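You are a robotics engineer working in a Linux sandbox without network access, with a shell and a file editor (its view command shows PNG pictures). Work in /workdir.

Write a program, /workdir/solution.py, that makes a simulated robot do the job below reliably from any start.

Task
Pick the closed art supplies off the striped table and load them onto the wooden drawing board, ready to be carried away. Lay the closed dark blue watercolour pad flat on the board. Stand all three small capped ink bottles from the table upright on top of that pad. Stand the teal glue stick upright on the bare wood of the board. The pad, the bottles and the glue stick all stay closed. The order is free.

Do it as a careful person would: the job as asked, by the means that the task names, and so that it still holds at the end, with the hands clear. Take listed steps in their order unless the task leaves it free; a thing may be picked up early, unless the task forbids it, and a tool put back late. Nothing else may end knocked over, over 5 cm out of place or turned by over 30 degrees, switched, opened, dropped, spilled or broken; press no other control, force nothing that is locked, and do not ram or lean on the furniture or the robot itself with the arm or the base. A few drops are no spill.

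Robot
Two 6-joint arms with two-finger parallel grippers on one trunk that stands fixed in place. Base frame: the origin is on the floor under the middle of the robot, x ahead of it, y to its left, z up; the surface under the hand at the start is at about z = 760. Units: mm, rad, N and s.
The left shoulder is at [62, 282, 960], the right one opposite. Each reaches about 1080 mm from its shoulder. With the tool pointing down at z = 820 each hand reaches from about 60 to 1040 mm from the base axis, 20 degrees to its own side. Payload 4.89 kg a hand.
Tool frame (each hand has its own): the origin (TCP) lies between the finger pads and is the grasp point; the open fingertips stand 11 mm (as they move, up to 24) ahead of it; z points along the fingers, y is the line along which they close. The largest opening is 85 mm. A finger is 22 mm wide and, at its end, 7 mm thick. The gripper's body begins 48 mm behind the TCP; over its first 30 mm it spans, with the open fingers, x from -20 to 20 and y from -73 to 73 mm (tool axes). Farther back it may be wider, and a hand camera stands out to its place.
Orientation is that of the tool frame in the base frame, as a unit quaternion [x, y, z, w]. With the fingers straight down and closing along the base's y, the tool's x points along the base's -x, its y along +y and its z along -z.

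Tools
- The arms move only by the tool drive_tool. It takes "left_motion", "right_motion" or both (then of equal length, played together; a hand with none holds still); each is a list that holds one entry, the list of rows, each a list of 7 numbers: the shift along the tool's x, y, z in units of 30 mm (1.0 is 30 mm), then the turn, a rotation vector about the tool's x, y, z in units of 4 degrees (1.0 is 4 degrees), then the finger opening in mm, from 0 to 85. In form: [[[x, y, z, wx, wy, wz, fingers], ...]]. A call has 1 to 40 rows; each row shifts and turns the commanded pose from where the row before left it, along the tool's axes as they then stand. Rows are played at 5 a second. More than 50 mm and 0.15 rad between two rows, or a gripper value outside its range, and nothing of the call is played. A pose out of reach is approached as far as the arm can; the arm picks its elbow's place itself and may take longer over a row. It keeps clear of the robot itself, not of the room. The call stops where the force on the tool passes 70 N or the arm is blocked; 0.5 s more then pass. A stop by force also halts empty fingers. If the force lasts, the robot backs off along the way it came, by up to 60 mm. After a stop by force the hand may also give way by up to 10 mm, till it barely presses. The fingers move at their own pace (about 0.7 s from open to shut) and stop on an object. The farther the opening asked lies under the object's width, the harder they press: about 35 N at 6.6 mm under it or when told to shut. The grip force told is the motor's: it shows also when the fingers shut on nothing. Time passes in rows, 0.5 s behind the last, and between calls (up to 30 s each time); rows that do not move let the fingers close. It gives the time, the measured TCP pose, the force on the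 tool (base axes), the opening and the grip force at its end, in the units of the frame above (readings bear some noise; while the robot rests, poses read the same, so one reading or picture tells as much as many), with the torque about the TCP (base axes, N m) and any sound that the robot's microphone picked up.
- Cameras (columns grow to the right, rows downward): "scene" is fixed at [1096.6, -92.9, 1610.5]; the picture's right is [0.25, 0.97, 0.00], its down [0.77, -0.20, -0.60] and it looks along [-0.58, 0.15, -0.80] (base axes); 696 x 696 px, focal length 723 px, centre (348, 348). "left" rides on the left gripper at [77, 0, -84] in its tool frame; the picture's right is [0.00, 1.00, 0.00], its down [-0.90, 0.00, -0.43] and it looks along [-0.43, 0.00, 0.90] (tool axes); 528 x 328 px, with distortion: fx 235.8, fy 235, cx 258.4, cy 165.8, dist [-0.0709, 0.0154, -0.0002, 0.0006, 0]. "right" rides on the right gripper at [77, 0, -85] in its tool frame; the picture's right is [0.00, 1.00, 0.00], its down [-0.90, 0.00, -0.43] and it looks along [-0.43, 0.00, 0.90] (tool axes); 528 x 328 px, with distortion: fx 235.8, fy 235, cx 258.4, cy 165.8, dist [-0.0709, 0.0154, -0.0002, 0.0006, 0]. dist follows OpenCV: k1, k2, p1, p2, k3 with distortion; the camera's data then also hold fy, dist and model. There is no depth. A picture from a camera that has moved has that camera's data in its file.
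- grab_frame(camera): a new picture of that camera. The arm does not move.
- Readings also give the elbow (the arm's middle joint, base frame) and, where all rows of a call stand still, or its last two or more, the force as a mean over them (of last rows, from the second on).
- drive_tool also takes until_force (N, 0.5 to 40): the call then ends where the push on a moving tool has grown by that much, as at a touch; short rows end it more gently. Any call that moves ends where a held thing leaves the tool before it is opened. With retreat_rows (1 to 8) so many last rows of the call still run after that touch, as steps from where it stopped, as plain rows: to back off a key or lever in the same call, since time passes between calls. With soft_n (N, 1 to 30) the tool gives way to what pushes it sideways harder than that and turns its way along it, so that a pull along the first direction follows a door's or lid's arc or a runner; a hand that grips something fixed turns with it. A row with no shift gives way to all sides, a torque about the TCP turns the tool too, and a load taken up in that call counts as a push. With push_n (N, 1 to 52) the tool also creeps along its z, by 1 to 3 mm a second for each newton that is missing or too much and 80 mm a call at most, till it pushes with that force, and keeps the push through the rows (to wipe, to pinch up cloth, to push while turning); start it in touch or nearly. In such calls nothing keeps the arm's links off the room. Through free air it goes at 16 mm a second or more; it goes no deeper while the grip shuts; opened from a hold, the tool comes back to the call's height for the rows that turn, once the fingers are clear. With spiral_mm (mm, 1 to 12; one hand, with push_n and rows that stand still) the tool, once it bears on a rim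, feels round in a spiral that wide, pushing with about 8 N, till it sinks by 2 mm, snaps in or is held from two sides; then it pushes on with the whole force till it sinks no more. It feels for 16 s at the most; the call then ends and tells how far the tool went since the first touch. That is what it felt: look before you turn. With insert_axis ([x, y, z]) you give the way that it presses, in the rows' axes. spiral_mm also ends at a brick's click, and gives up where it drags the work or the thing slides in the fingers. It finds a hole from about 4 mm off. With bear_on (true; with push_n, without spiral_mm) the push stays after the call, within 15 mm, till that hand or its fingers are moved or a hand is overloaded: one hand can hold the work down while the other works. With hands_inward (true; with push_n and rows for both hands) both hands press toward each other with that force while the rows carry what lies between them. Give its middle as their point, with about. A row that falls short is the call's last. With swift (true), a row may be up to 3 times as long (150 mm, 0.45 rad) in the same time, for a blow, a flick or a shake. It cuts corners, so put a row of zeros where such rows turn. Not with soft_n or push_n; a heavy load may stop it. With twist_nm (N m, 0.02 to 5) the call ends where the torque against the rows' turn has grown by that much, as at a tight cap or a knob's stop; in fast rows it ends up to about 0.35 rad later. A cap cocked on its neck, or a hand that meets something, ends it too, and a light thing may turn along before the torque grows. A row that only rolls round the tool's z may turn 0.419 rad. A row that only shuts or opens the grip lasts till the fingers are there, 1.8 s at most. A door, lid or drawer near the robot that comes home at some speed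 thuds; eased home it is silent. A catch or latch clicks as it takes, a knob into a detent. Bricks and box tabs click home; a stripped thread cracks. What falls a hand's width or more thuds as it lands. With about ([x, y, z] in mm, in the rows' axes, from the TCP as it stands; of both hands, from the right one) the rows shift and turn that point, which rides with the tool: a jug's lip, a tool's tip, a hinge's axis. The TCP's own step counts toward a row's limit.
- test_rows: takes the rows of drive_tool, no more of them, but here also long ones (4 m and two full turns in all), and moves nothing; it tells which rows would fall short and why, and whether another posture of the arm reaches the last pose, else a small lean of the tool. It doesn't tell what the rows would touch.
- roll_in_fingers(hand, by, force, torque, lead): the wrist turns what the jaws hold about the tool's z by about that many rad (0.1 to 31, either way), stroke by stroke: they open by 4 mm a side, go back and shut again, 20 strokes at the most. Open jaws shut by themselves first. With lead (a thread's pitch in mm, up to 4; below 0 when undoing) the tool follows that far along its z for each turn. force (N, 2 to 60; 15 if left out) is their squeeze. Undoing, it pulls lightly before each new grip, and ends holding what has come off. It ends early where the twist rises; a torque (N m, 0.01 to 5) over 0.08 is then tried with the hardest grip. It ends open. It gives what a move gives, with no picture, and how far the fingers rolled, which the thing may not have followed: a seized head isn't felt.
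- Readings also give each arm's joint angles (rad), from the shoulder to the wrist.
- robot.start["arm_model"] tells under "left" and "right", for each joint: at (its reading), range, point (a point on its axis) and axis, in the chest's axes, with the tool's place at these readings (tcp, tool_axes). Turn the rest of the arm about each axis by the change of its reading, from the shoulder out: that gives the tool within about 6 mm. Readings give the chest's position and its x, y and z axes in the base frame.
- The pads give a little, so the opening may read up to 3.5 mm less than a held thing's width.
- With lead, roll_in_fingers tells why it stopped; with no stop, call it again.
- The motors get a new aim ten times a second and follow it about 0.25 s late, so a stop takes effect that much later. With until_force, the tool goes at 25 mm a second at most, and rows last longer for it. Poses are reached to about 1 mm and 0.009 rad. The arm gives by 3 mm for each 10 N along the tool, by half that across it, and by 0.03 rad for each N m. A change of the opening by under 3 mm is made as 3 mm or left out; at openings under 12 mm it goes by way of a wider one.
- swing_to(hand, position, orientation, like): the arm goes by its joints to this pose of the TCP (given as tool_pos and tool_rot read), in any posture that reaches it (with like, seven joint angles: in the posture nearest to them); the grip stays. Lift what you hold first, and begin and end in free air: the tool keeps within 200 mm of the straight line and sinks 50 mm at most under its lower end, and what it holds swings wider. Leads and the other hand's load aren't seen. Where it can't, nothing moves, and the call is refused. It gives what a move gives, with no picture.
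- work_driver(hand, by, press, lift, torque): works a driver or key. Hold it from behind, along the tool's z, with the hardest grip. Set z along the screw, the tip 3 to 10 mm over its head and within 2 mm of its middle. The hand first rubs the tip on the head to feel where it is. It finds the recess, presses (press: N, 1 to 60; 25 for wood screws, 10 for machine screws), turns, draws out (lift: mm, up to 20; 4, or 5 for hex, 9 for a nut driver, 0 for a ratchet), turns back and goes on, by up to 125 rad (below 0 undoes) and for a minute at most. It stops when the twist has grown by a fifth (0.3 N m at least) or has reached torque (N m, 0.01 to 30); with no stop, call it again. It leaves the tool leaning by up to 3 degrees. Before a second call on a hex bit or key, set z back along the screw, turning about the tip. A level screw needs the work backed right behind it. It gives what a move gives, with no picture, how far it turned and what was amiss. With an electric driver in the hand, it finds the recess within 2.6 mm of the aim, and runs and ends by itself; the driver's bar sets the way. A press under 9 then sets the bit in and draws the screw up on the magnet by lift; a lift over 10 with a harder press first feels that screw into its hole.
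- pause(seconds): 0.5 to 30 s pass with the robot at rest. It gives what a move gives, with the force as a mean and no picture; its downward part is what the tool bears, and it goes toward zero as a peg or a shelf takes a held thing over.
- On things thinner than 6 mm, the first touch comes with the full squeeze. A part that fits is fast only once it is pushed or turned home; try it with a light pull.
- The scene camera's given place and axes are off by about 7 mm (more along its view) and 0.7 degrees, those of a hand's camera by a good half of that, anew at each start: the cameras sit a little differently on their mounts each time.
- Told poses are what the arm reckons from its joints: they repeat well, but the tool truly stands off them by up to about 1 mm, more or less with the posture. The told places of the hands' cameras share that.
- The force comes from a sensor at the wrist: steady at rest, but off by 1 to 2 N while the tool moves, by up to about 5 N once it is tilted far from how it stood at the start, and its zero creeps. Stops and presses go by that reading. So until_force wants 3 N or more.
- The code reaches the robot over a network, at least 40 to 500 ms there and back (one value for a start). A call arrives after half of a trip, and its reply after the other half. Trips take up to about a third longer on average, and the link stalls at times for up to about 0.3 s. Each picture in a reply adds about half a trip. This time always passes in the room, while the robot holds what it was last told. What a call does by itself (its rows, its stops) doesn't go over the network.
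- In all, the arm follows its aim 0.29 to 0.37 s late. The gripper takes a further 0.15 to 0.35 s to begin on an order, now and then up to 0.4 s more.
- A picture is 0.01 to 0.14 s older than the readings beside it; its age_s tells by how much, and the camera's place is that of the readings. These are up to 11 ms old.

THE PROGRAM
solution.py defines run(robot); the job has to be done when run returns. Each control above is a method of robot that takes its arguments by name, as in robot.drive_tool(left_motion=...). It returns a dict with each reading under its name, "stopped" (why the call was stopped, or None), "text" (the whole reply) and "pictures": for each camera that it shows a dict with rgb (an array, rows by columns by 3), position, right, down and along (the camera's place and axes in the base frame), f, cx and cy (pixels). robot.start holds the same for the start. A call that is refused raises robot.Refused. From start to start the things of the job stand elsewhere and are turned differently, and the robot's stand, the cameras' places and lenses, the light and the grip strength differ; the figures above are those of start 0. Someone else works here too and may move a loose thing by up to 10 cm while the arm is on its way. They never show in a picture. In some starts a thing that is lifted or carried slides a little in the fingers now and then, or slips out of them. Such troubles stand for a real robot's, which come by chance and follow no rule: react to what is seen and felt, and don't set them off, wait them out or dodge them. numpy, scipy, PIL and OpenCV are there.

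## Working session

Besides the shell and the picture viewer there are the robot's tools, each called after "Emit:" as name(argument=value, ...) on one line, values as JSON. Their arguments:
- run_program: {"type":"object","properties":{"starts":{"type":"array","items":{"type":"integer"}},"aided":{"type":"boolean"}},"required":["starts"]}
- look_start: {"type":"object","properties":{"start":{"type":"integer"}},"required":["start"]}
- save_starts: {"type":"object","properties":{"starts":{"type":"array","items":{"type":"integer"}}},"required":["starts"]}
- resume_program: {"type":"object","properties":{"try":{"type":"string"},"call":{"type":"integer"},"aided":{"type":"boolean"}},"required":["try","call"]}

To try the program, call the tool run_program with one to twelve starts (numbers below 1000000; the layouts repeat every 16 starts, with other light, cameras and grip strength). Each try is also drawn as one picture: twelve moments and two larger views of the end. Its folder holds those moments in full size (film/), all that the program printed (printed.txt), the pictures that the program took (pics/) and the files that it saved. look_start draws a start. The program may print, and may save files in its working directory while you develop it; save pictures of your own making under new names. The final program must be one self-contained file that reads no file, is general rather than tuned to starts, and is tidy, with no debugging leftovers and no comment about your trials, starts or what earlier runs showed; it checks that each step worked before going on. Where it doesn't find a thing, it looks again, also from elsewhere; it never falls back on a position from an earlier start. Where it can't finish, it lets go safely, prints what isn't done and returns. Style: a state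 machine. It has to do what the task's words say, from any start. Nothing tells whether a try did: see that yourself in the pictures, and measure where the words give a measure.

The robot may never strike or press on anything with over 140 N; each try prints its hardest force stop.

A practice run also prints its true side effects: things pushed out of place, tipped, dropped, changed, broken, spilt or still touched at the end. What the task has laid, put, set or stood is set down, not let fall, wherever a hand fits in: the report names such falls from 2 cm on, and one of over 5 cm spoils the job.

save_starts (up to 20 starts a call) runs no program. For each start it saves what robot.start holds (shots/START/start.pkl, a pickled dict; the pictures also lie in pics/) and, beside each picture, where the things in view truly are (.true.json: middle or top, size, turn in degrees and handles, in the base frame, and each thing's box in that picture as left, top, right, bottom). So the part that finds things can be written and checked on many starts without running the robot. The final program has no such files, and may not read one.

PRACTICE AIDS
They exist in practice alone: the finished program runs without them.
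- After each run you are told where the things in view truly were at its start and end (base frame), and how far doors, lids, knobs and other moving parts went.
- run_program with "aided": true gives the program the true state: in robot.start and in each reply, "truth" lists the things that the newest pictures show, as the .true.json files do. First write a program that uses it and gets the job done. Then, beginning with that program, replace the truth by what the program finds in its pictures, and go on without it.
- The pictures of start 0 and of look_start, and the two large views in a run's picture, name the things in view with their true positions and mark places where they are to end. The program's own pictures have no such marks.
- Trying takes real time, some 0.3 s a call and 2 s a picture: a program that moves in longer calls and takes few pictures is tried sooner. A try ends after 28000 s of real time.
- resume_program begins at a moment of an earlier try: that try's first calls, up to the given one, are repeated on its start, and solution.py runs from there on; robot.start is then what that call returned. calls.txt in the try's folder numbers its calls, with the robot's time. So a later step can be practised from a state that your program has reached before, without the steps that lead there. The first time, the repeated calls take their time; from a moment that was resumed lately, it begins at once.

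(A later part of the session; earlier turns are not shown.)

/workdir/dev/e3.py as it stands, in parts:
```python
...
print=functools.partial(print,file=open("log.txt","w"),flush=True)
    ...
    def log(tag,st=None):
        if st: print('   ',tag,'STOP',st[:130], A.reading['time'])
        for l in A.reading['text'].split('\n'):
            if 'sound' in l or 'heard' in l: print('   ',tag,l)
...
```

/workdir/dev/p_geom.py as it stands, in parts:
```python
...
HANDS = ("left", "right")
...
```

Emit:
run_program(starts=[3,5,10,13,22,24], aided=true)

```text
start 3: the program ran to its end; ended at 157 s after 104 calls; force stops 0; side effects: none; picture: runs/010_start3/film.png
truly, at the start (base frame, mm): small watercolour block middle [583.0, -77.0, 765.0], turned 8.0 degrees; drawing board middle [651.0, 273.0, 763.0], turned -123.0 degrees; red ink bottle middle [620.0, -260.0, 791.0], turned -90.0 degrees; green ink bottle middle [730.0, -300.0, 791.0], turned -90.0 degrees; blue ink bottle middle [750.0, 0.0, 791.0], turned -90.0 degrees; glue stick middle [1040.0, 153.0, 808.0], turned -104.0 degrees; lid middle [620.0, -260.0, 818.0], turned -90.0 degrees; lid middle [730.0, -300.0, 818.0], turned -90.0 degrees; small watercolour block cover middle [583.0, -79.0, 772.0], turned to -0.0 degrees (shut 0.0, open 180.0); mixing dish middle [845.0, -410.0, 767.0], turned -87.0 degrees; mixing flap middle [890.0, -215.0, 772.0], turned to 180.0 degrees (shut 0.0, open 180.0); lid middle [750.0, 0.0, 818.0], turned -90.0 degrees; blank sheet middle [875.0, 590.0, 760.0], its own corners [[795.0, 667.0, 761.0], [806.0, 502.0, 761.0], [956.0, 513.0, 761.0], [944.0, 677.0, 761.0]], 0% lying open; paper towel middle [870.0, -145.0, 760.0], its own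 corners [[817.0, -64.0, 761.0], [790.0, -201.0, 760.0], [923.0, -227.0, 760.0], [949.0, -89.0, 761.0]], 0% lying open; pearl green pan middle [960.0, -253.0, 767.0], turned -90.0 degrees; pearl blue pan middle [960.0, -237.0, 767.0], turned -90.0 degrees
truly, at the end (base frame, mm): small watercolour block middle [618.0, 221.0, 771.0], turned 57.0 degrees; drawing board middle [651.0, 273.0, 763.0], turned -123.0 degrees; red ink bottle middle [618.0, 222.0, 809.0], turned -38.0 degrees; green ink bottle middle [587.0, 174.0, 809.0], turned -35.0 degrees; blue ink bottle middle [649.0, 268.0, 809.0], turned -70.0 degrees; glue stick middle [794.0, 335.0, 814.0], turned -108.0 degrees; lid middle [649.0, 268.0, 836.0], turned -70.0 degrees; lid middle [618.0, 222.0, 836.0], turned -38.0 degrees; lid middle [587.0, 174.0, 836.0], turned -35.0 degrees; small watercolour block cover middle [619.0, 220.0, 778.0], turned to -0.0 degrees (shut 0.0, open 180.0)
truly, parts that move: small watercolour block cover turns from 0 (shut) to 180 (open) degrees: -0 at the start, -0 to -0 on the way, -0 at the end; mixing flap turns from 0 (shut) to 180 (open) degrees: 180 at the start, 180 to 180 on the way, 180 at the end; brush drawer slides from 0 (shut) to 300 (open) mm: 0 at the start, 0 to 0 on the way, 0 at the end; tube drawer slides from 0 (shut) to 300 (open) mm: 0 at the start, 0 to 0 on the way, 0 at the end

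start 5: the program ran to its end; ended at 143 s after 95 calls; force stops 0; side effects: none; picture: runs/010_start5/film.png
truly, at the start (base frame, mm): small watercolour block middle [557.0, -174.0, 765.0], turned 162.0 degrees; drawing board middle [625.0, 144.0, 763.0], turned 177.0 degrees; red ink bottle middle [570.0, -310.0, 791.0], turned -90.0 degrees; green ink bottle middle [680.0, -350.0, 791.0], turned -90.0 degrees; blue ink bottle middle [700.0, -50.0, 791.0], turned -90.0 degrees; glue stick middle [1031.0, 75.0, 808.0], turned -75.0 degrees; lid middle [700.0, -50.0, 818.0], turned -90.0 degrees; lid middle [570.0, -310.0, 818.0], turned -90.0 degrees; lid middle [680.0, -350.0, 818.0], turned -90.0 degrees; small watercolour block cover middle [557.0, -173.0, 772.0], turned to -0.0 degrees (shut 0.0, open 180.0); flower painting middle [893.0, -20.0, 761.0], its own corners [[814.0, 62.0, 762.0], [825.0, -107.0, 763.0], [970.0, -100.0, 762.0], [964.0, 65.0, 762.0]], 0% lying open
truly, at the end (base frame, mm): small watercolour block middle [540.0, 148.0, 771.0], turned 87.0 degrees; drawing board middle [625.0, 144.0, 763.0], turned 177.0 degrees; red ink bottle middle [538.0, 92.0, 809.0], turned -51.0 degrees; green ink bottle middle [541.0, 147.0, 809.0], turned 7.0 degrees; blue ink bottle middle [543.0, 204.0, 809.0], turned -73.0 degrees; glue stick middle [753.0, 95.0, 814.0], turned -63.0 degrees; lid middle [543.0, 204.0, 836.0], turned -73.0 degrees; lid middle [541.0, 147.0, 836.0], turned 7.0 degrees; lid middle [538.0, 92.0, 836.0], turned -51.0 degrees; small watercolour block cover middle [541.0, 148.0, 778.0], turned to -0.0 degrees (shut 0.0, open 180.0)
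truly, parts that move: small watercolour block cover turns from 0 (shut) to 180 (open) degrees: -0 at the start, -0 to -0 on the way, -0 at the end; mixing flap turns from 0 (shut) to 180 (open) degrees: 180 at the start, 180 to 180 on the way, 180 at the end; brush drawer slides from 0 (shut) to 300 (open) mm: 0 at the start, 0 to 0 on the way, 0 at the end; water mister trigger turns from 0 (shut) to 20 (open) degrees: -0 at the start, -0 to -0 on the way, -0 at the end

start 10: the program ran to its end; ended at 159 s after 96 calls; force stops 0; side effects: none; picture: runs/010_start10/film.png
truly, at the start (base frame, mm): small watercolour block middle [561.0, -68.0, 765.0], turned -9.0 degrees; drawing board middle [581.0, 389.0, 763.0], turned 93.0 degrees; red ink bottle middle [570.0, -260.0, 791.0], turned -90.0 degrees; green ink bottle middle [680.0, -300.0, 791.0], turned -90.0 degrees; blue ink bottle middle [700.0, 0.0, 791.0], turned -90.0 degrees; glue stick middle [1068.0, 211.0, 808.0], turned -47.0 degrees; lid middle [570.0, -260.0, 818.0], turned -90.0 degrees; lid middle [680.0, -300.0, 818.0], turned -90.0 degrees; small watercolour block cover middle [561.0, -70.0, 772.0], turned to -0.0 degrees (shut 0.0, open 180.0); lid middle [700.0, 0.0, 818.0], turned -90.0 degrees; paper towel middle [820.0, -145.0, 760.0], its own corners [[767.0, -64.0, 761.0], [740.0, -201.0, 760.0], [873.0, -227.0, 760.0], [899.0, -89.0, 761.0]], 0% lying open; mixing flap middle [840.0, -215.0, 772.0], turned to 180.0 degrees (shut 0.0, open 180.0); mixing dish middle [795.0, -410.0, 767.0], turned -87.0 degrees; bright gold pan middle [911.0, -205.0, 767.0], turned -90.0 degrees; pale gold pan middle [911.0, -189.0, 767.0], turned -90.0 degrees;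 silver pan middle [910.0, -221.0, 767.0], turned -90.0 degrees
truly, at the end (base frame, mm): small watercolour block middle [584.0, 327.0, 771.0], turned 93.0 degrees; drawing board middle [581.0, 389.0, 763.0], turned 93.0 degrees; red ink bottle middle [586.0, 271.0, 809.0], turned -50.0 degrees; green ink bottle middle [584.0, 327.0, 809.0], turned -12.0 degrees; blue ink bottle middle [581.0, 383.0, 809.0], turned -57.0 degrees; glue stick middle [659.0, 523.0, 814.0], turned -5.0 degrees; lid middle [581.0, 383.0, 836.0], turned -57.0 degrees; lid middle [584.0, 327.0, 836.0], turned -12.0 degrees; lid middle [586.0, 271.0, 836.0], turned -50.0 degrees; small watercolour block cover middle [585.0, 327.0, 778.0], turned to -0.0 degrees (shut 0.0, open 180.0)
truly, parts that move: small watercolour block cover turns from 0 (shut) to 180 (open) degrees: -0 at the start, -0 to -0 on the way, -0 at the end; mixing flap turns from 0 (shut) to 180 (open) degrees: 180 at the start, 180 to 180 on the way, 180 at the end; brush drawer slides from 0 (shut) to 300 (open) mm: 0 at the start, 0 to 0 on the way, 0 at the end

start 13: the program ran to its end; ended at 161 s after 96 calls; force stops 0; side effects: none; picture: runs/010_start13/film.png
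truly, at the start (base frame, mm): small watercolour block middle [535.0, -66.0, 765.0], turned -25.0 degrees; drawing board middle [584.0, 442.0, 763.0], turned -95.0 degrees; red ink bottle middle [570.0, -210.0, 791.0], turned -90.0 degrees; green ink bottle middle [680.0, -250.0, 791.0], turned -90.0 degrees; blue ink bottle middle [700.0, 50.0, 791.0], turned -90.0 degrees; glue stick middle [798.0, 195.0, 808.0], turned -26.0 degrees; lid middle [570.0, -210.0, 818.0], turned -90.0 degrees; lid middle [680.0, -250.0, 818.0], turned -90.0 degrees; lid middle [700.0, 50.0, 818.0], turned -90.0 degrees; small watercolour block cover middle [534.0, -67.0, 772.0], turned to -0.0 degrees (shut 0.0, open 180.0); paper towel middle [820.0, -95.0, 760.0], its own corners [[767.0, -14.0, 761.0], [740.0, -151.0, 760.0], [873.0, -177.0, 760.0], [899.0, -39.0, 761.0]], 0% lying open; mixing flap middle [840.0, -165.0, 772.0], turned to 180.0 degrees (shut 0.0, open 180.0); brush drawer middle [646.0, 440.0, 648.0], slid to 0.0 (shut 0.0, open 300.0); pale gold pan middle [911.0, -139.0, 767.0], turned -90.0 degrees; pearl pink pan middle [911.0, -123.0, 767.0], turned -90.0 degrees; bright gold pan middle [911.0, -155.0, 767.0], turned -90.0 degrees
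truly, at the end (base frame, mm): small watercolour block middle [578.0, 380.0, 771.0], turned -95.0 degrees; drawing board middle [584.0, 442.0, 763.0], turned -95.0 degrees; red ink bottle middle [573.0, 324.0, 809.0], turned -45.0 degrees; green ink bottle middle [578.0, 378.0, 809.0], turned -30.0 degrees; blue ink bottle middle [582.0, 437.0, 809.0], turned -54.0 degrees; glue stick middle [680.0, 564.0, 814.0], turned 6.0 degrees; lid middle [578.0, 378.0, 836.0], turned -30.0 degrees; lid middle [582.0, 437.0, 836.0], turned -54.0 degrees; lid middle [573.0, 324.0, 836.0], turned -45.0 degrees; small watercolour block cover middle [576.0, 380.0, 778.0], turned to -0.0 degrees (shut 0.0, open 180.0)
truly, parts that move: small watercolour block cover turns from 0 (shut) to 180 (open) degrees: -0 at the start, -0 to -0 on the way, -0 at the end; mixing flap turns from 0 (shut) to 180 (open) degrees: 180 at the start, 180 to 180 on the way, 180 at the end; brush drawer slides from 0 (shut) to 300 (open) mm: 0 at the start, 0 to 0 on the way, 0 at the end; tube drawer slides from 0 (shut) to 300 (open) mm: 0 at the start, 0 to 0 on the way, 0 at the end

start 22: the program ran to its end; ended at 149 s after 95 calls; force stops 0; side effects: none; picture: runs/010_start22/film.png
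truly, at the start (base frame, mm): small watercolour block middle [498.0, -98.0, 765.0], turned 176.0 degrees; drawing board middle [597.0, 287.0, 763.0], turned -100.0 degrees; red ink bottle middle [520.0, -210.0, 791.0], turned -90.0 degrees; green ink bottle middle [630.0, -250.0, 791.0], turned -90.0 degrees; blue ink bottle middle [650.0, 50.0, 791.0], turned -90.0 degrees; glue stick middle [868.0, 232.0, 808.0], turned -132.0 degrees; lid middle [520.0, -210.0, 818.0], turned -90.0 degrees; lid middle [630.0, -250.0, 818.0], turned -90.0 degrees; lid middle [650.0, 50.0, 818.0], turned -90.0 degrees; small watercolour block cover middle [498.0, -97.0, 772.0], turned to -0.0 degrees (shut 0.0, open 180.0); mixing dish middle [745.0, -360.0, 767.0], turned -87.0 degrees; flower painting middle [843.0, 80.0, 761.0], its own corners [[764.0, 162.0, 762.0], [775.0, -7.0, 763.0], [920.0, 0.0, 762.0], [914.0, 165.0, 762.0]], 0% lying open; mixing flap middle [790.0, -165.0, 772.0], turned to 180.0 degrees (shut 0.0, open 180.0); paper towel middle [770.0, -95.0, 760.0], its own corners [[717.0, -14.0, 761.0], [690.0, -151.0, 760.0], [823.0, -177.0, 760.0], [849.0, -39.0, 761.0]], 0% lying open
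truly, at the end (base frame, mm): small watercolour block middle [586.0, 226.0, 771.0], turned -100.0 degrees; drawing board middle [597.0, 287.0, 763.0], turned -100.0 degrees; red ink bottle middle [577.0, 170.0, 809.0], turned -58.0 degrees; green ink bottle middle [586.0, 227.0, 809.0], turned -22.0 degrees; blue ink bottle middle [596.0, 281.0, 809.0], turned -70.0 degrees; glue stick middle [703.0, 400.0, 814.0], turned -118.0 degrees; lid middle [596.0, 281.0, 836.0], turned -70.0 degrees; lid middle [586.0, 227.0, 836.0], turned -22.0 degrees; lid middle [577.0, 170.0, 836.0], turned -58.0 degrees; small watercolour block cover middle [584.0, 226.0, 778.0], turned to -0.0 degrees (shut 0.0, open 180.0); mixing dish middle [745.0, -360.0, 767.0], turned -87.0 degrees; mixing flap middle [790.0, -165.0, 772.0], turned to 180.0 degrees (shut 0.0, open 180.0); paper towel middle [770.0, -95.0, 760.0], its own corners [[717.0, -14.0, 761.0], [690.0, -151.0, 760.0], [823.0, -177.0, 760.0], [849.0, -39.0, 761.0]], 0% lying open
truly, parts that move: small watercolour block cover turns from 0 (shut) to 180 (open) degrees: -0 at the start, -0 to -0 on the way, -0 at the end; mixing flap turns from 0 (shut) to 180 (open) degrees: 180 at the start, 180 to 180 on the way, 180 at the end

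start 24: the program ran to its end; ended at 147 s after 96 calls; force stops 0; side effects: none; picture: runs/010_start24/film.png
truly, at the start (base frame, mm): small watercolour block middle [532.0, -125.0, 765.0], turned 27.0 degrees; drawing board middle [622.0, 275.0, 763.0], turned 3.0 degrees; red ink bottle middle [570.0, -260.0, 791.0], turned -90.0 degrees; green ink bottle middle [680.0, -300.0, 791.0], turned -90.0 degrees; blue ink bottle middle [700.0, 0.0, 791.0], turned -90.0 degrees; glue stick middle [767.0, -17.0, 808.0], turned 9.0 degrees; lid middle [680.0, -300.0, 818.0], turned -90.0 degrees; lid middle [570.0, -260.0, 818.0], turned -90.0 degrees; mixing dish middle [795.0, -410.0, 767.0], turned -87.0 degrees; lid middle [700.0, 0.0, 818.0], turned -90.0 degrees; mixing flap middle [840.0, -215.0, 772.0], turned to 180.0 degrees (shut 0.0, open 180.0); small watercolour block cover middle [533.0, -126.0, 772.0], turned to -0.0 degrees (shut 0.0, open 180.0); measuring jug middle [795.0, -640.0, 832.0], turned -98.0 degrees; paper towel middle [820.0, -145.0, 760.0], its own corners [[767.0, -64.0, 761.0], [740.0, -201.0, 760.0], [873.0, -227.0, 760.0], [899.0, -89.0, 761.0]], 0% lying open; pearl green pan middle [910.0, -253.0, 767.0], turned -90.0 degrees; pearl blue pan middle [910.0, -237.0, 767.0], turned -90.0 degrees
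truly, at the end (base frame, mm): small watercolour block middle [536.0, 271.0, 771.0], turned 93.0 degrees; drawing board middle [622.0, 275.0, 763.0], turned 3.0 degrees; red ink bottle middle [539.0, 215.0, 809.0], turned -55.0 degrees; green ink bottle middle [536.0, 270.0, 809.0], turned 2.0 degrees; blue ink bottle middle [533.0, 327.0, 809.0], turned -32.0 degrees; glue stick middle [757.0, 196.0, 814.0], turned 25.0 degrees; lid middle [533.0, 327.0, 836.0], turned -32.0 degrees; lid middle [536.0, 270.0, 836.0], turned 2.0 degrees; lid middle [539.0, 215.0, 836.0], turned -55.0 degrees; small watercolour block cover middle [537.0, 271.0, 778.0], turned to -0.0 degrees (shut 0.0, open 180.0)
truly, parts that move: mixing flap turns from 0 (shut) to 180 (open) degrees: 180 at the start, 180 to 180 on the way, 180 at the end; small watercolour block cover turns from 0 (shut) to 180 (open) degrees: -0 at the start, -0 to -0 on the way, -0 at the end; brush drawer slides from 0 (shut) to 300 (open) mm: 0 at the start, 0 to 0 on the way, 0 at the end
```

```bash
cd /workdir; for d in $(ls -d runs/010*); do echo == $d; cat $d/log.txt | tr -d "'" | sed 's/small watercol, //; s/ink bottl*e*//; s/\.0\b//g; s/, / /g; s/stopped in row/row/; s/the force on the tool changed.*lin/F/' | grep -v -E 'contact -?0.* True|  low gap|free gap|squeeze gap'| cut -c1-150; done
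```

```text
== runs/010_start10
pad (PadHold(centre=array([561. -68. 760.]) axis=-0.15707963267948966 jaws=72) 14) PadHold(centre=array([584.2 327.1 766. ]) axis=1.6231562043547265 j
   squeeze -5.7 gap 204.1 z [2.1 0.2] [15.8 -1.7 -0.9] [-17.3   2.3   2.9] ([561 -68 765] tilt 0 yaw -9)
   carry z 842 42
   up gap 204 z [ 0.9 -1.8] [16.4 -2.  -1.1] [-16.2   2.7  -2.1] ([561 -68 847] tilt 1 yaw -9)
   over gap 204.2 z [ 1.  -1.9] [-1.7 18.4 -0.5] [  0.6 -19.   -1.6] ([584 326 847] tilt 1 yaw 93)
   down gap 204.4 z [1.6 1.2] [-2.4 17.4  0.3] [  0.8 -17.5   4.3] ([584 326 847] tilt 1 yaw 93)
  end ([584 327 771] tilt 0 yaw 93)
blue  left lean 0 head 157 191 cost 27
  up w 42.1 42.1 22.8 (blue  [700 -1 828] tilt 0 yaw -90) rel [-0.8 -1.   1.4]
  over w 42.1 (blue  [579 382 828] tilt 1 yaw -56) rel [ 0.2 -0.5  1.1]
  end (blue  [581 383 809] tilt 0 yaw -57)
red  left lean 0 head 136 178 cost 30
  up w 41.6 41.6 23 (red  [569 -260 827] tilt 0 yaw -90) rel [-1.   0.   0.3]
  over w 41.1 (red  [584 271 827] tilt 0 yaw -50) rel [-0.3 -0.1 -0.5]
  contact 1 True
  end (red  [586 271 809] tilt 0 yaw -50)
green  right lean 15 head 179 257 cost 50
  up w 42.1 42.1 23 (green  [680 -300 888] tilt 0 yaw -90) rel [0.6 0.5 1. ]
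  over w 42.1 (green  [578 326 890] tilt 1 yaw -12) rel [-0.8  0.3  1.5]
  end (green  [584 327 809] tilt 0 yaw -12)
glue stick left lean 35 head 161 203 cost 59
  up w 24.4 24.4 21.9 (glue stick [1067 210 844] tilt 0 yaw -47) rel [-1.  -1.  -6.9]
  over w 24.4 (glue stick [657 520 844] tilt 0 yaw -5) rel [ 0.  -0.8 -7.8]
  end (glue stick [659 523 814] tilt 0 yaw -5)
== runs/010_start13
pad (PadHold(centre=array([535. -66. 760.]) axis=2.705260340591211 jaws=72) 14) PadHold(centre=array([578.6 380.2 766. ]) axis=1.48352986419518 jaws=7
   squeeze -5.7 gap 203.9 z [-0.1  2.1] [-17.2   8.2   4.8] [16.9 -7.5 -0.9] ([535 -66 765] tilt 0 yaw -25)
   carry z 842 47
   up gap 203.8 z [-2.7  0.3] [-13.9   7.6  -1.8] [15.1 -6.8 -0.9] ([535 -67 846] tilt 1 yaw -25)
   over gap 203.5 z [ 0.3 -1.5] [ 0.9 14.8 -0.6] [ -0.4 -15.   -1.3] ([579 380 847] tilt 1 yaw -95)
   down gap 203.5 z [1.1 1.2] [ 1.8 14.9 -0.7] [ -1.4 -15.    2.3] ([579 380 847] tilt 1 yaw -95)
  end ([578 380 771] tilt 0 yaw -95)
blue  left lean 0 head 160 197 cost 27
  up w 41.6 41.6 28.8 (blue  [700 51 827] tilt 0 yaw -90) rel [-0.4  0.9  1. ]
  over w 41.6 (blue  [581 436 827] tilt 0 yaw -54) rel [-0.4  0.7  1. ]
  end (blue  [582 437 809] tilt 0 yaw -54)
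red  left lean 0 head 139 184 cost 30
  up w 41.2 41.2 23.5 (red  [570 -209 828] tilt 0 yaw -91) rel [-0.2  0.6  1.1]
  over w 41.2 (red  [570 325 827] tilt 0 yaw -45) rel [-0.6  0.6  0.4]
  end (red  [573 324 809] tilt 0 yaw -45)
green  right lean 15 head 183 244 cost 50
  up w 42 42 28.2 (green  [678 -250 886] tilt 0 yaw -90) rel [-1.5  0.6  0.5]
  over w 42 (green  [572 379 888] tilt 0 yaw -29) rel [-1.1 -0.8  0.3]
  end (green  [578 378 809] tilt 0 yaw -30)
glue stick left lean 0 head 173 205 cost 27
  up w 27.3 27.3 25.7 (glue stick [798 196 843] tilt 1 yaw -26) rel [ 0.6  0.6 -7.7]
  over w 27.3 (glue stick [680 565 843] tilt 0 yaw 6) rel [ 0.3  0.9 -7.4]
  end (glue stick [680 564 814] tilt 0 yaw 6)
== runs/010_start22
pad (PadHold(centre=array([498. -98. 760.]) axis=-0.06981317007977328 jaws=72) 14) PadHold(centre=array([586.2 225.9 766. ]) axis=1.3962634015954636 j
   squeeze -6 gap 204.1 z [ 2.1 -0. ] [17.  -1.3 -2. ] [-14.9   0.4   4.4] ([498 -98 765] tilt 0 yaw 176)
   carry z 784 36
   up gap 204.1 z [ 2.  -2.3] [15.7 -0.9 -1.8] [-14.2   0.8  -1.4] ([498 -98 789] tilt 1 yaw 176)
   over gap 204.1 z [ 0.3 -2.8] [ 2.9 17.3 -1.4] [ -3.1 -18.   -0.8] ([586 226 788] tilt 1 yaw -100)
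   down gap 204 z [0.9 0.5] [ 5.1 18.6 -1.4] [ -5.1 -19.7   5.6] ([586 226 788] tilt 1 yaw -100)
  end ([586 226 771] tilt 0 yaw -100)
blue  left lean 0 head 159 179 cost 27
  up w 41.5 41.5 20.6 (blue  [650 50 828] tilt 0 yaw -90) rel [ 0.2 -0.3  1.3]
  over w 41.5 (blue  [595 280 828] tilt 0 yaw -70) rel [-0.2  0.   1.7]
  end (blue  [596 281 809] tilt 0 yaw -70)
red  left lean 0 head 136 168 cost 30
  up w 41.5 41.5 20.1 (red  [520 -210 827] tilt 0 yaw -90) rel [ 0.3 -0.4  0.4]
  over w 41.5 (red  [575 171 828] tilt 0 yaw -58) rel [-0.3 -0.8  1.4]
  end (red  [577 170 809] tilt 0 yaw -58)
green  right lean 0 head 184 252 cost 30
  up w 42 42 20.4 (green  [631 -250 888] tilt 0 yaw -90) rel [1.3 0.6 0.9]
  over w 42 (green  [584 227 889] tilt 1 yaw -22) rel [0.  1.3 1.6]
  end (green  [586 227 809] tilt 0 yaw -22)
glue stick left lean 0 head 176 190 cost 27
  up w 27.3 27.3 17.2 (glue stick [867 231 843] tilt 0 yaw -132) rel [-0.5 -0.7 -7.6]
  over w 27.3 (glue stick [703 400 845] tilt 0 yaw -118) rel [-0.1 -0.2 -7. ]
  end (glue stick [703 400 814] tilt 0 yaw -118)
== runs/010_start24
pad (PadHold(centre=array([ 532. -125.  760.]) axis=0.47123889803846897 jaws=72) 14) PadHold(centre=array([536.1 270.5 766. ]) axis=1.6231562043547265
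   squeeze -6 gap 203.8 z [ 1. -0.] [13.9  7.5 -1.8] [-13.9  -8.8   4.5] ([532 -125 765] tilt 0 yaw 27)
   carry z 784 42
   up gap 203.6 z [ 0.6 -1.9] [13.5  7.9 -1.4] [-13.7  -7.4  -1.2] ([532 -124 789] tilt 1 yaw 27)
   over gap 203.2 z [ 0.1 -2.1] [-1.  17.5 -0.6] [  1.8 -17.6  -1. ] ([536 271 788] tilt 1 yaw 93)
   down gap 203.5 z [1.3 1.1] [-2.6 16.3  1.6] [  1.7 -17.7   4.3] ([536 271 788] tilt 1 yaw 93)
  end ([536 271 771] tilt 0 yaw 93)
blue  left lean 0 head 127 185 cost 36
  up w 42 42 37.1 (blue  [700 1 827] tilt 0 yaw -90) rel [0.1 1.  0.7]
  over w 42 (blue  [531 326 826] tilt 0 yaw -32) rel [-0.6  0.3  1.1]
  end (blue  [533 327 809] tilt 0 yaw -32)
red  left lean 0 head 136 172 cost 30
  up w 41.6 41.6 36.8 (red  [569 -260 828] tilt 0 yaw -90) rel [-0.6 -0.2  1. ]
  over w 41.6 (red  [537 215 827] tilt 0 yaw -55) rel [0.2 0.  1.4]
  end (red  [539 215 809] tilt 0 yaw -55)
green  right lean 0 head 179 271 cost 31
  up w 42 42 36.5 (green  [679 -300 888] tilt 0 yaw -90) rel [-0.9 -0.3  1.2]
  over w 42 (green  [532 269 886] tilt 0 yaw 2) rel [ 0.2 -1.   0.7]
  end (green  [536 270 809] tilt 0 yaw 2)
glue stick left lean 0 head 158 173 cost 27
  up w 27.2 27.2 32.5 (glue stick [766 -16 844] tilt 0 yaw 9) rel [-0.6  0.5 -7.1]
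  over w 27.2 (glue stick [755 197 843] tilt 0 yaw 24) rel [-0.4  0.2 -7.5]
  end (glue stick [757 196 814] tilt 0 yaw 25)
== runs/010_start3
pad (PadHold(centre=array([583. -77. 760.]) axis=0.13962634015954636 jaws=72) 14) PadHold(centre=array([617.2 221.  766. ]) axis=0.9948376736367677 ja
    pad STOP row 5 (left hand): Fe 18
moved at low ([608 -130 765] tilt 0 yaw 9)
pad (PadHold(centre=array([ 608. -130.  760.]) axis=0.15707963267948966 jaws=72) 14) PadHold(centre=array([617.2 221.  766. ]) axis=0.9948376736367677
   squeeze -6 gap 203.8 z [ 1.2 -0.5] [14.7  2.4 -0.5] [-16.9  -2.3   4. ] ([608 -130 765] tilt 0 yaw 9)
   carry z 842 38
   up gap 203.8 z [ 0.6 -2.7] [13.9  2.2 -1. ] [-14.3  -1.7  -1.4] ([608 -129 847] tilt 1 yaw 9)
   over gap 203.8 z [ 0.2 -2.7] [ 7.7 14.8 -0.8] [ -7.9 -14.7  -1.1] ([618 221 846] tilt 1 yaw 57)
   down gap 204.1 z [1.3 0.5] [ 6.5 13.6  1.2] [ -8.4 -14.6   4.4] ([618 221 846] tilt 1 yaw 57)
  end ([618 221 771] tilt 0 yaw 57)
blue  left lean 0 head 158 178 cost 27
  up w 42 42 17 (blue  [749 0 827] tilt 0 yaw -90) rel [-0.8 -0.1  0.8]
  over w 42 (blue  [648 267 827] tilt 0 yaw -70) rel [-0.3 -0.5  0.7]
  end (blue  [649 268 809] tilt 0 yaw -70)
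red  right lean 0 head 183 235 cost 28
  up w 42 42 20 (red  [621 -260 828] tilt 0 yaw -90) rel [ 1.  -0.1  1.7]
  over w 42 (red  [616 222 827] tilt 0 yaw -38) rel [0.3 0.7 0.8]
  end (red  [618 222 809] tilt 0 yaw -38)
green  right lean 0 head 179 234 cost 28
  up w 42 42 20 (green  [730 -300 827] tilt 0 yaw -90) rel [-0.3 -0.1  1. ]
  over w 42 (green  [585 174 827] tilt 1 yaw -35) rel [-0.1  1.2  0.1]
  end (green  [587 174 809] tilt 0 yaw -35)
glue stick left lean 35 head 172 169 cost 59
  up w 24.8 24.8 17.2 (glue stick [1041 153 843] tilt 0 yaw -104) rel [ 1.2  0.  -7.7]
  over w 24.8 (glue stick [794 335 844] tilt 0 yaw -108) rel [ 0.5 -0.5 -7.5]
  end (glue stick [794 335 814] tilt 0 yaw -108)
== runs/010_start5
pad (PadHold(centre=array([ 557. -174.  760.]) axis=2.827433388230814 jaws=72) 14) PadHold(centre=array([539.1 148.5 766. ]) axis=1.5184364492350664 j
   squeeze -6 gap 203 z [-0.4  1.4] [-16.1   5.5   4. ] [16.6 -5.9 -1.3] ([557 -174 765] tilt 0 yaw 162)
   carry z 784 35
   up gap 203.1 z [-3.   1.9] [-14.2   5.3  -2.2] [14.4 -4.8 -1. ] ([557 -175 789] tilt 1 yaw 162)
   over gap 203.8 z [ 0.5 -1.8] [ 1.3 15.4 -1. ] [ -1.8 -16.7  -0.7] ([539 148 789] tilt 1 yaw 87)
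   down gap 204 z [0.3 1.3] [ 1.2 17.3 -1. ] [ -3.1 -17.4   5.2] ([539 148 789] tilt 1 yaw 87)
  end ([540 148 771] tilt 0 yaw 87)
blue  left lean 0 head 153 171 cost 27
  up w 41.9 41.9 26 (blue  [699 -50 828] tilt 0 yaw -90) rel [-0.4  0.3  1.6]
  over w 41.9 (blue  [543 203 828] tilt 0 yaw -73) rel [ 0.5 -0.1  1.3]
  end (blue  [543 204 809] tilt 0 yaw -73)
red  right lean 0 head 177 216 cost 30
  up w 41.9 41.9 22.4 (red  [570 -311 827] tilt 0 yaw -90) rel [-0.4 -0.9  0.6]
  over w 41.9 (red  [537 92 828] tilt 0 yaw -51) rel [ 0.5 -0.3  0.4]
  end (red  [538 92 809] tilt 0 yaw -51)
green  right lean 0 head 174 264 cost 31
  up w 41.5 41.5 19.4 (green  [680 -351 887] tilt 0 yaw -90) rel [ 0.2 -0.7  1. ]
  over w 40.9 (green  [540 147 887] tilt 0 yaw 7) rel [ 0.8 -0.9 -1.2]
  contact 2.5 True
  end (green  [541 147 809] tilt 0 yaw 7)
glue stick left lean 35 head 153 165 cost 62
  up w 24.5 24.5 20 (glue stick [1030 75 843] tilt 0 yaw -75) rel [-0.4 -0.2 -8.1]
  over w 24.5 (glue stick [753 94 843] tilt 0 yaw -63) rel [ 0.5  0.1 -8.2]
  end (glue stick [753 95 814] tilt 0 yaw -63)
```

```bash
cd /workdir/dev && cat > d0.py <<'E'
import pickle,glob,json,sys
exec(open('/workdir/dev/p_geom.py').read())
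np.set_printoptions(precision=2,suppress=True,linewidth=170)
def proj(c,P):
    d=np.asarray(P,float)-c['position']; z=d@c['along']; x=d@c['right']/z; y=d@c['down']/z
    k1,k2,p1,p2,k3=c['dist']; r=x*x+y*y; g=1+r*(k1+r*(k2+r*k3))
    return np.stack([c['cx']+c['f']*(x*g+2*p1*x*y+p2*(r+2*x*x)),c['cy']+c['fy']*(y*g+p1*(r+2*y*y)+2*p2*x*y)],-1)
E
cat > d1.py <<'E'
exec(open('d0.py').read())
out=[]
for s in range(16):
    d=pickle.load(open(f'../shots/{s}/start.pkl','rb'))
    for h in HANDS:
        c=d['pictures'][h]; p=np.array(d[h+'_tool_pos']);R=Rotation.from_quat(d[h+'_tool_rot']).as_matrix()
        im=c['rgb'].astype(np.float32); sm=cv2.GaussianBlur(im,(0,0),1)+4
        u=np.log(sm[...,0]/sm[...,2]); v=np.log(sm[...,1]/np.sqrt(sm[...,0]*sm[...,2])); L=sm.mean(-1)
        wood=(u>.4); light=wood&(v>np.percentile(v[wood],65)); dark=wood&(v<np.percentile(v[wood],30)); pad=(u<-.4)&(L<90); pad[180:]=0
        m=lambda k:np.array([np.median(a[k]) for a in(L,u,v)]) if k.sum()>50 else None
        if h=='left' or s<5: print(s,h[0],R.T@(c['position']-p),round(c['f']),'light',m(light),'dark',m(dark),'pad',m(pad),'noise',np.median(np.abs(im-cv2.medianBlur(c['rgb'],3))[wood].mean(-1)).round(1))
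        if s<4:
            im=cv2.resize((255*(c['rgb']/255)**.55).astype(np.uint8),None,fx=2,fy=2,interpolation=cv2.INTER_CUBIC)[...,::-1].copy()
            for sg in(-1,1):
                B=np.array([[x,sg*y,z] for x in(-11,11) for y in(42.5,49.5) for z in(11,-26)])
                uv=(proj(c,p+B@R.T)*2+.5).astype(int)
                for i in range(8):
                    for j in range(i):
                        if bin(i^j).count('1')==1: cv2.line(im,tuple(uv[i]),tuple(uv[j]),(0,255,0),1)
            if h=='left': out.append(im[380:,130:930])
cv2.imwrite('../pics/m.png',np.vstack([np.hstack(out[:2]),np.hstack(out[2:])]))
E
python3 d1.py
```

```text
0 l [ 77.1  -0.4 -85.2] 236 light [101.31   0.69   0.11] dark [59.97  0.7  -0.02] pad [60.58 -0.51  0.03] noise 0.7
0 r [ 77.1  -0.4 -84.7] 236 light [108.07   0.66   0.1 ] dark [63.56  0.79 -0.03] pad [60.8  -0.53  0.02] noise 0.7
1 l [ 77.   -0.2 -85.1] 236 light [80.84  0.69  0.1 ] dark [45.14  0.74 -0.03] pad [47.27 -0.55  0.03] noise 0.7
1 r [ 77.5  -0.2 -84.7] 236 light [99.68  0.66  0.11] dark [57.9   0.78 -0.02] pad [53.76 -0.57  0.04] noise 1.0
2 l [ 76.7   0.3 -85.1] 236 light [95.42  0.67  0.1 ] dark [56.7   0.68 -0.03] pad [54.63 -0.51  0.02] noise 1.0
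2 r [ 76.6   0.7 -84.7] 236 light [111.44   0.66   0.12] dark [62.97  0.79 -0.01] pad [56.48 -0.56  0.04] noise 0.3
3 l [ 75.9  -0.3 -83.7] 236 light [93.42  0.72  0.11] dark [55.45  0.73 -0.02] pad None noise 1.0
3 r [ 76.23  -0.35 -84.75] 236 light [104.98   0.72   0.11] dark [60.49  0.86 -0.02] pad [58.66 -0.48  0.04] noise 0.7
4 l [ 77.3  -0.3 -85.3] 236 light [109.95   0.58   0.11] dark [61.47  0.58 -0.03] pad [59.98 -0.63  0.04] noise 1.0
4 r [ 77.6  -0.4 -84.8] 236 light [122.74   0.67   0.1 ] dark [70.7   0.81 -0.03] pad [67.67 -0.53  0.02] noise 0.7
5 l [ 76.5   0.3 -85.4] 236 light [107.05   0.6    0.12] dark [62.3   0.61 -0.02] pad [71.01 -0.6   0.03] noise 0.7
6 l [ 77.1  -0.4 -85.2] 236 light [85.63  0.62  0.11] dark [49.88  0.64 -0.03] pad [56.86 -0.57  0.03] noise 0.3
7 l [ 77.1   0.  -85.1] 236 light [97.48  0.64  0.1 ] dark [57.9   0.65 -0.04] pad [59.35 -0.53  0.02] noise 0.7
8 l [ 76.7   0.3 -85.5] 236 light [96.19  0.65  0.11] dark [57.19  0.68 -0.02] pad [59.47 -0.5   0.03] noise 0.3
9 l [ 77.1   0.3 -85.5] 236 light [101.62   0.58   0.1 ] dark [57.36  0.59 -0.04] pad [61.56 -0.61  0.02] noise 0.3
10 l [ 76.3   -0.02 -85.7 ] 236 light [103.17   0.67   0.1 ] dark [62.03  0.69 -0.03] pad [62.61 -0.53  0.02] noise 0.3
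11 l [ 76.9  -0.3 -85. ] 236 light [103.84   0.66   0.13] dark [60.45  0.66 -0.01] pad [59.11 -0.53  0.04] noise 0.7
12 l [ 76.7    0.35 -85.3 ] 236 light [93.31  0.61  0.08] dark [52.87  0.62 -0.06] pad [55.24 -0.66  0.02] noise 0.7
13 l [ 76.43  -0.15 -85.55] 236 light [103.08   0.64   0.13] dark [60.17  0.64 -0.01] pad None noise 1.0
14 l [ 77.    -0.14 -85.1 ] 236 light [116.14   0.61   0.1 ] dark [67.49  0.62 -0.05] pad [63.04 -0.62  0.02] noise 0.3
15 l [ 77.13  -0.77 -85.45] 236 light [93.33  0.67  0.1 ] dark [55.24  0.69 -0.03] pad [59.72 -0.46  0.01] noise 1.0
```

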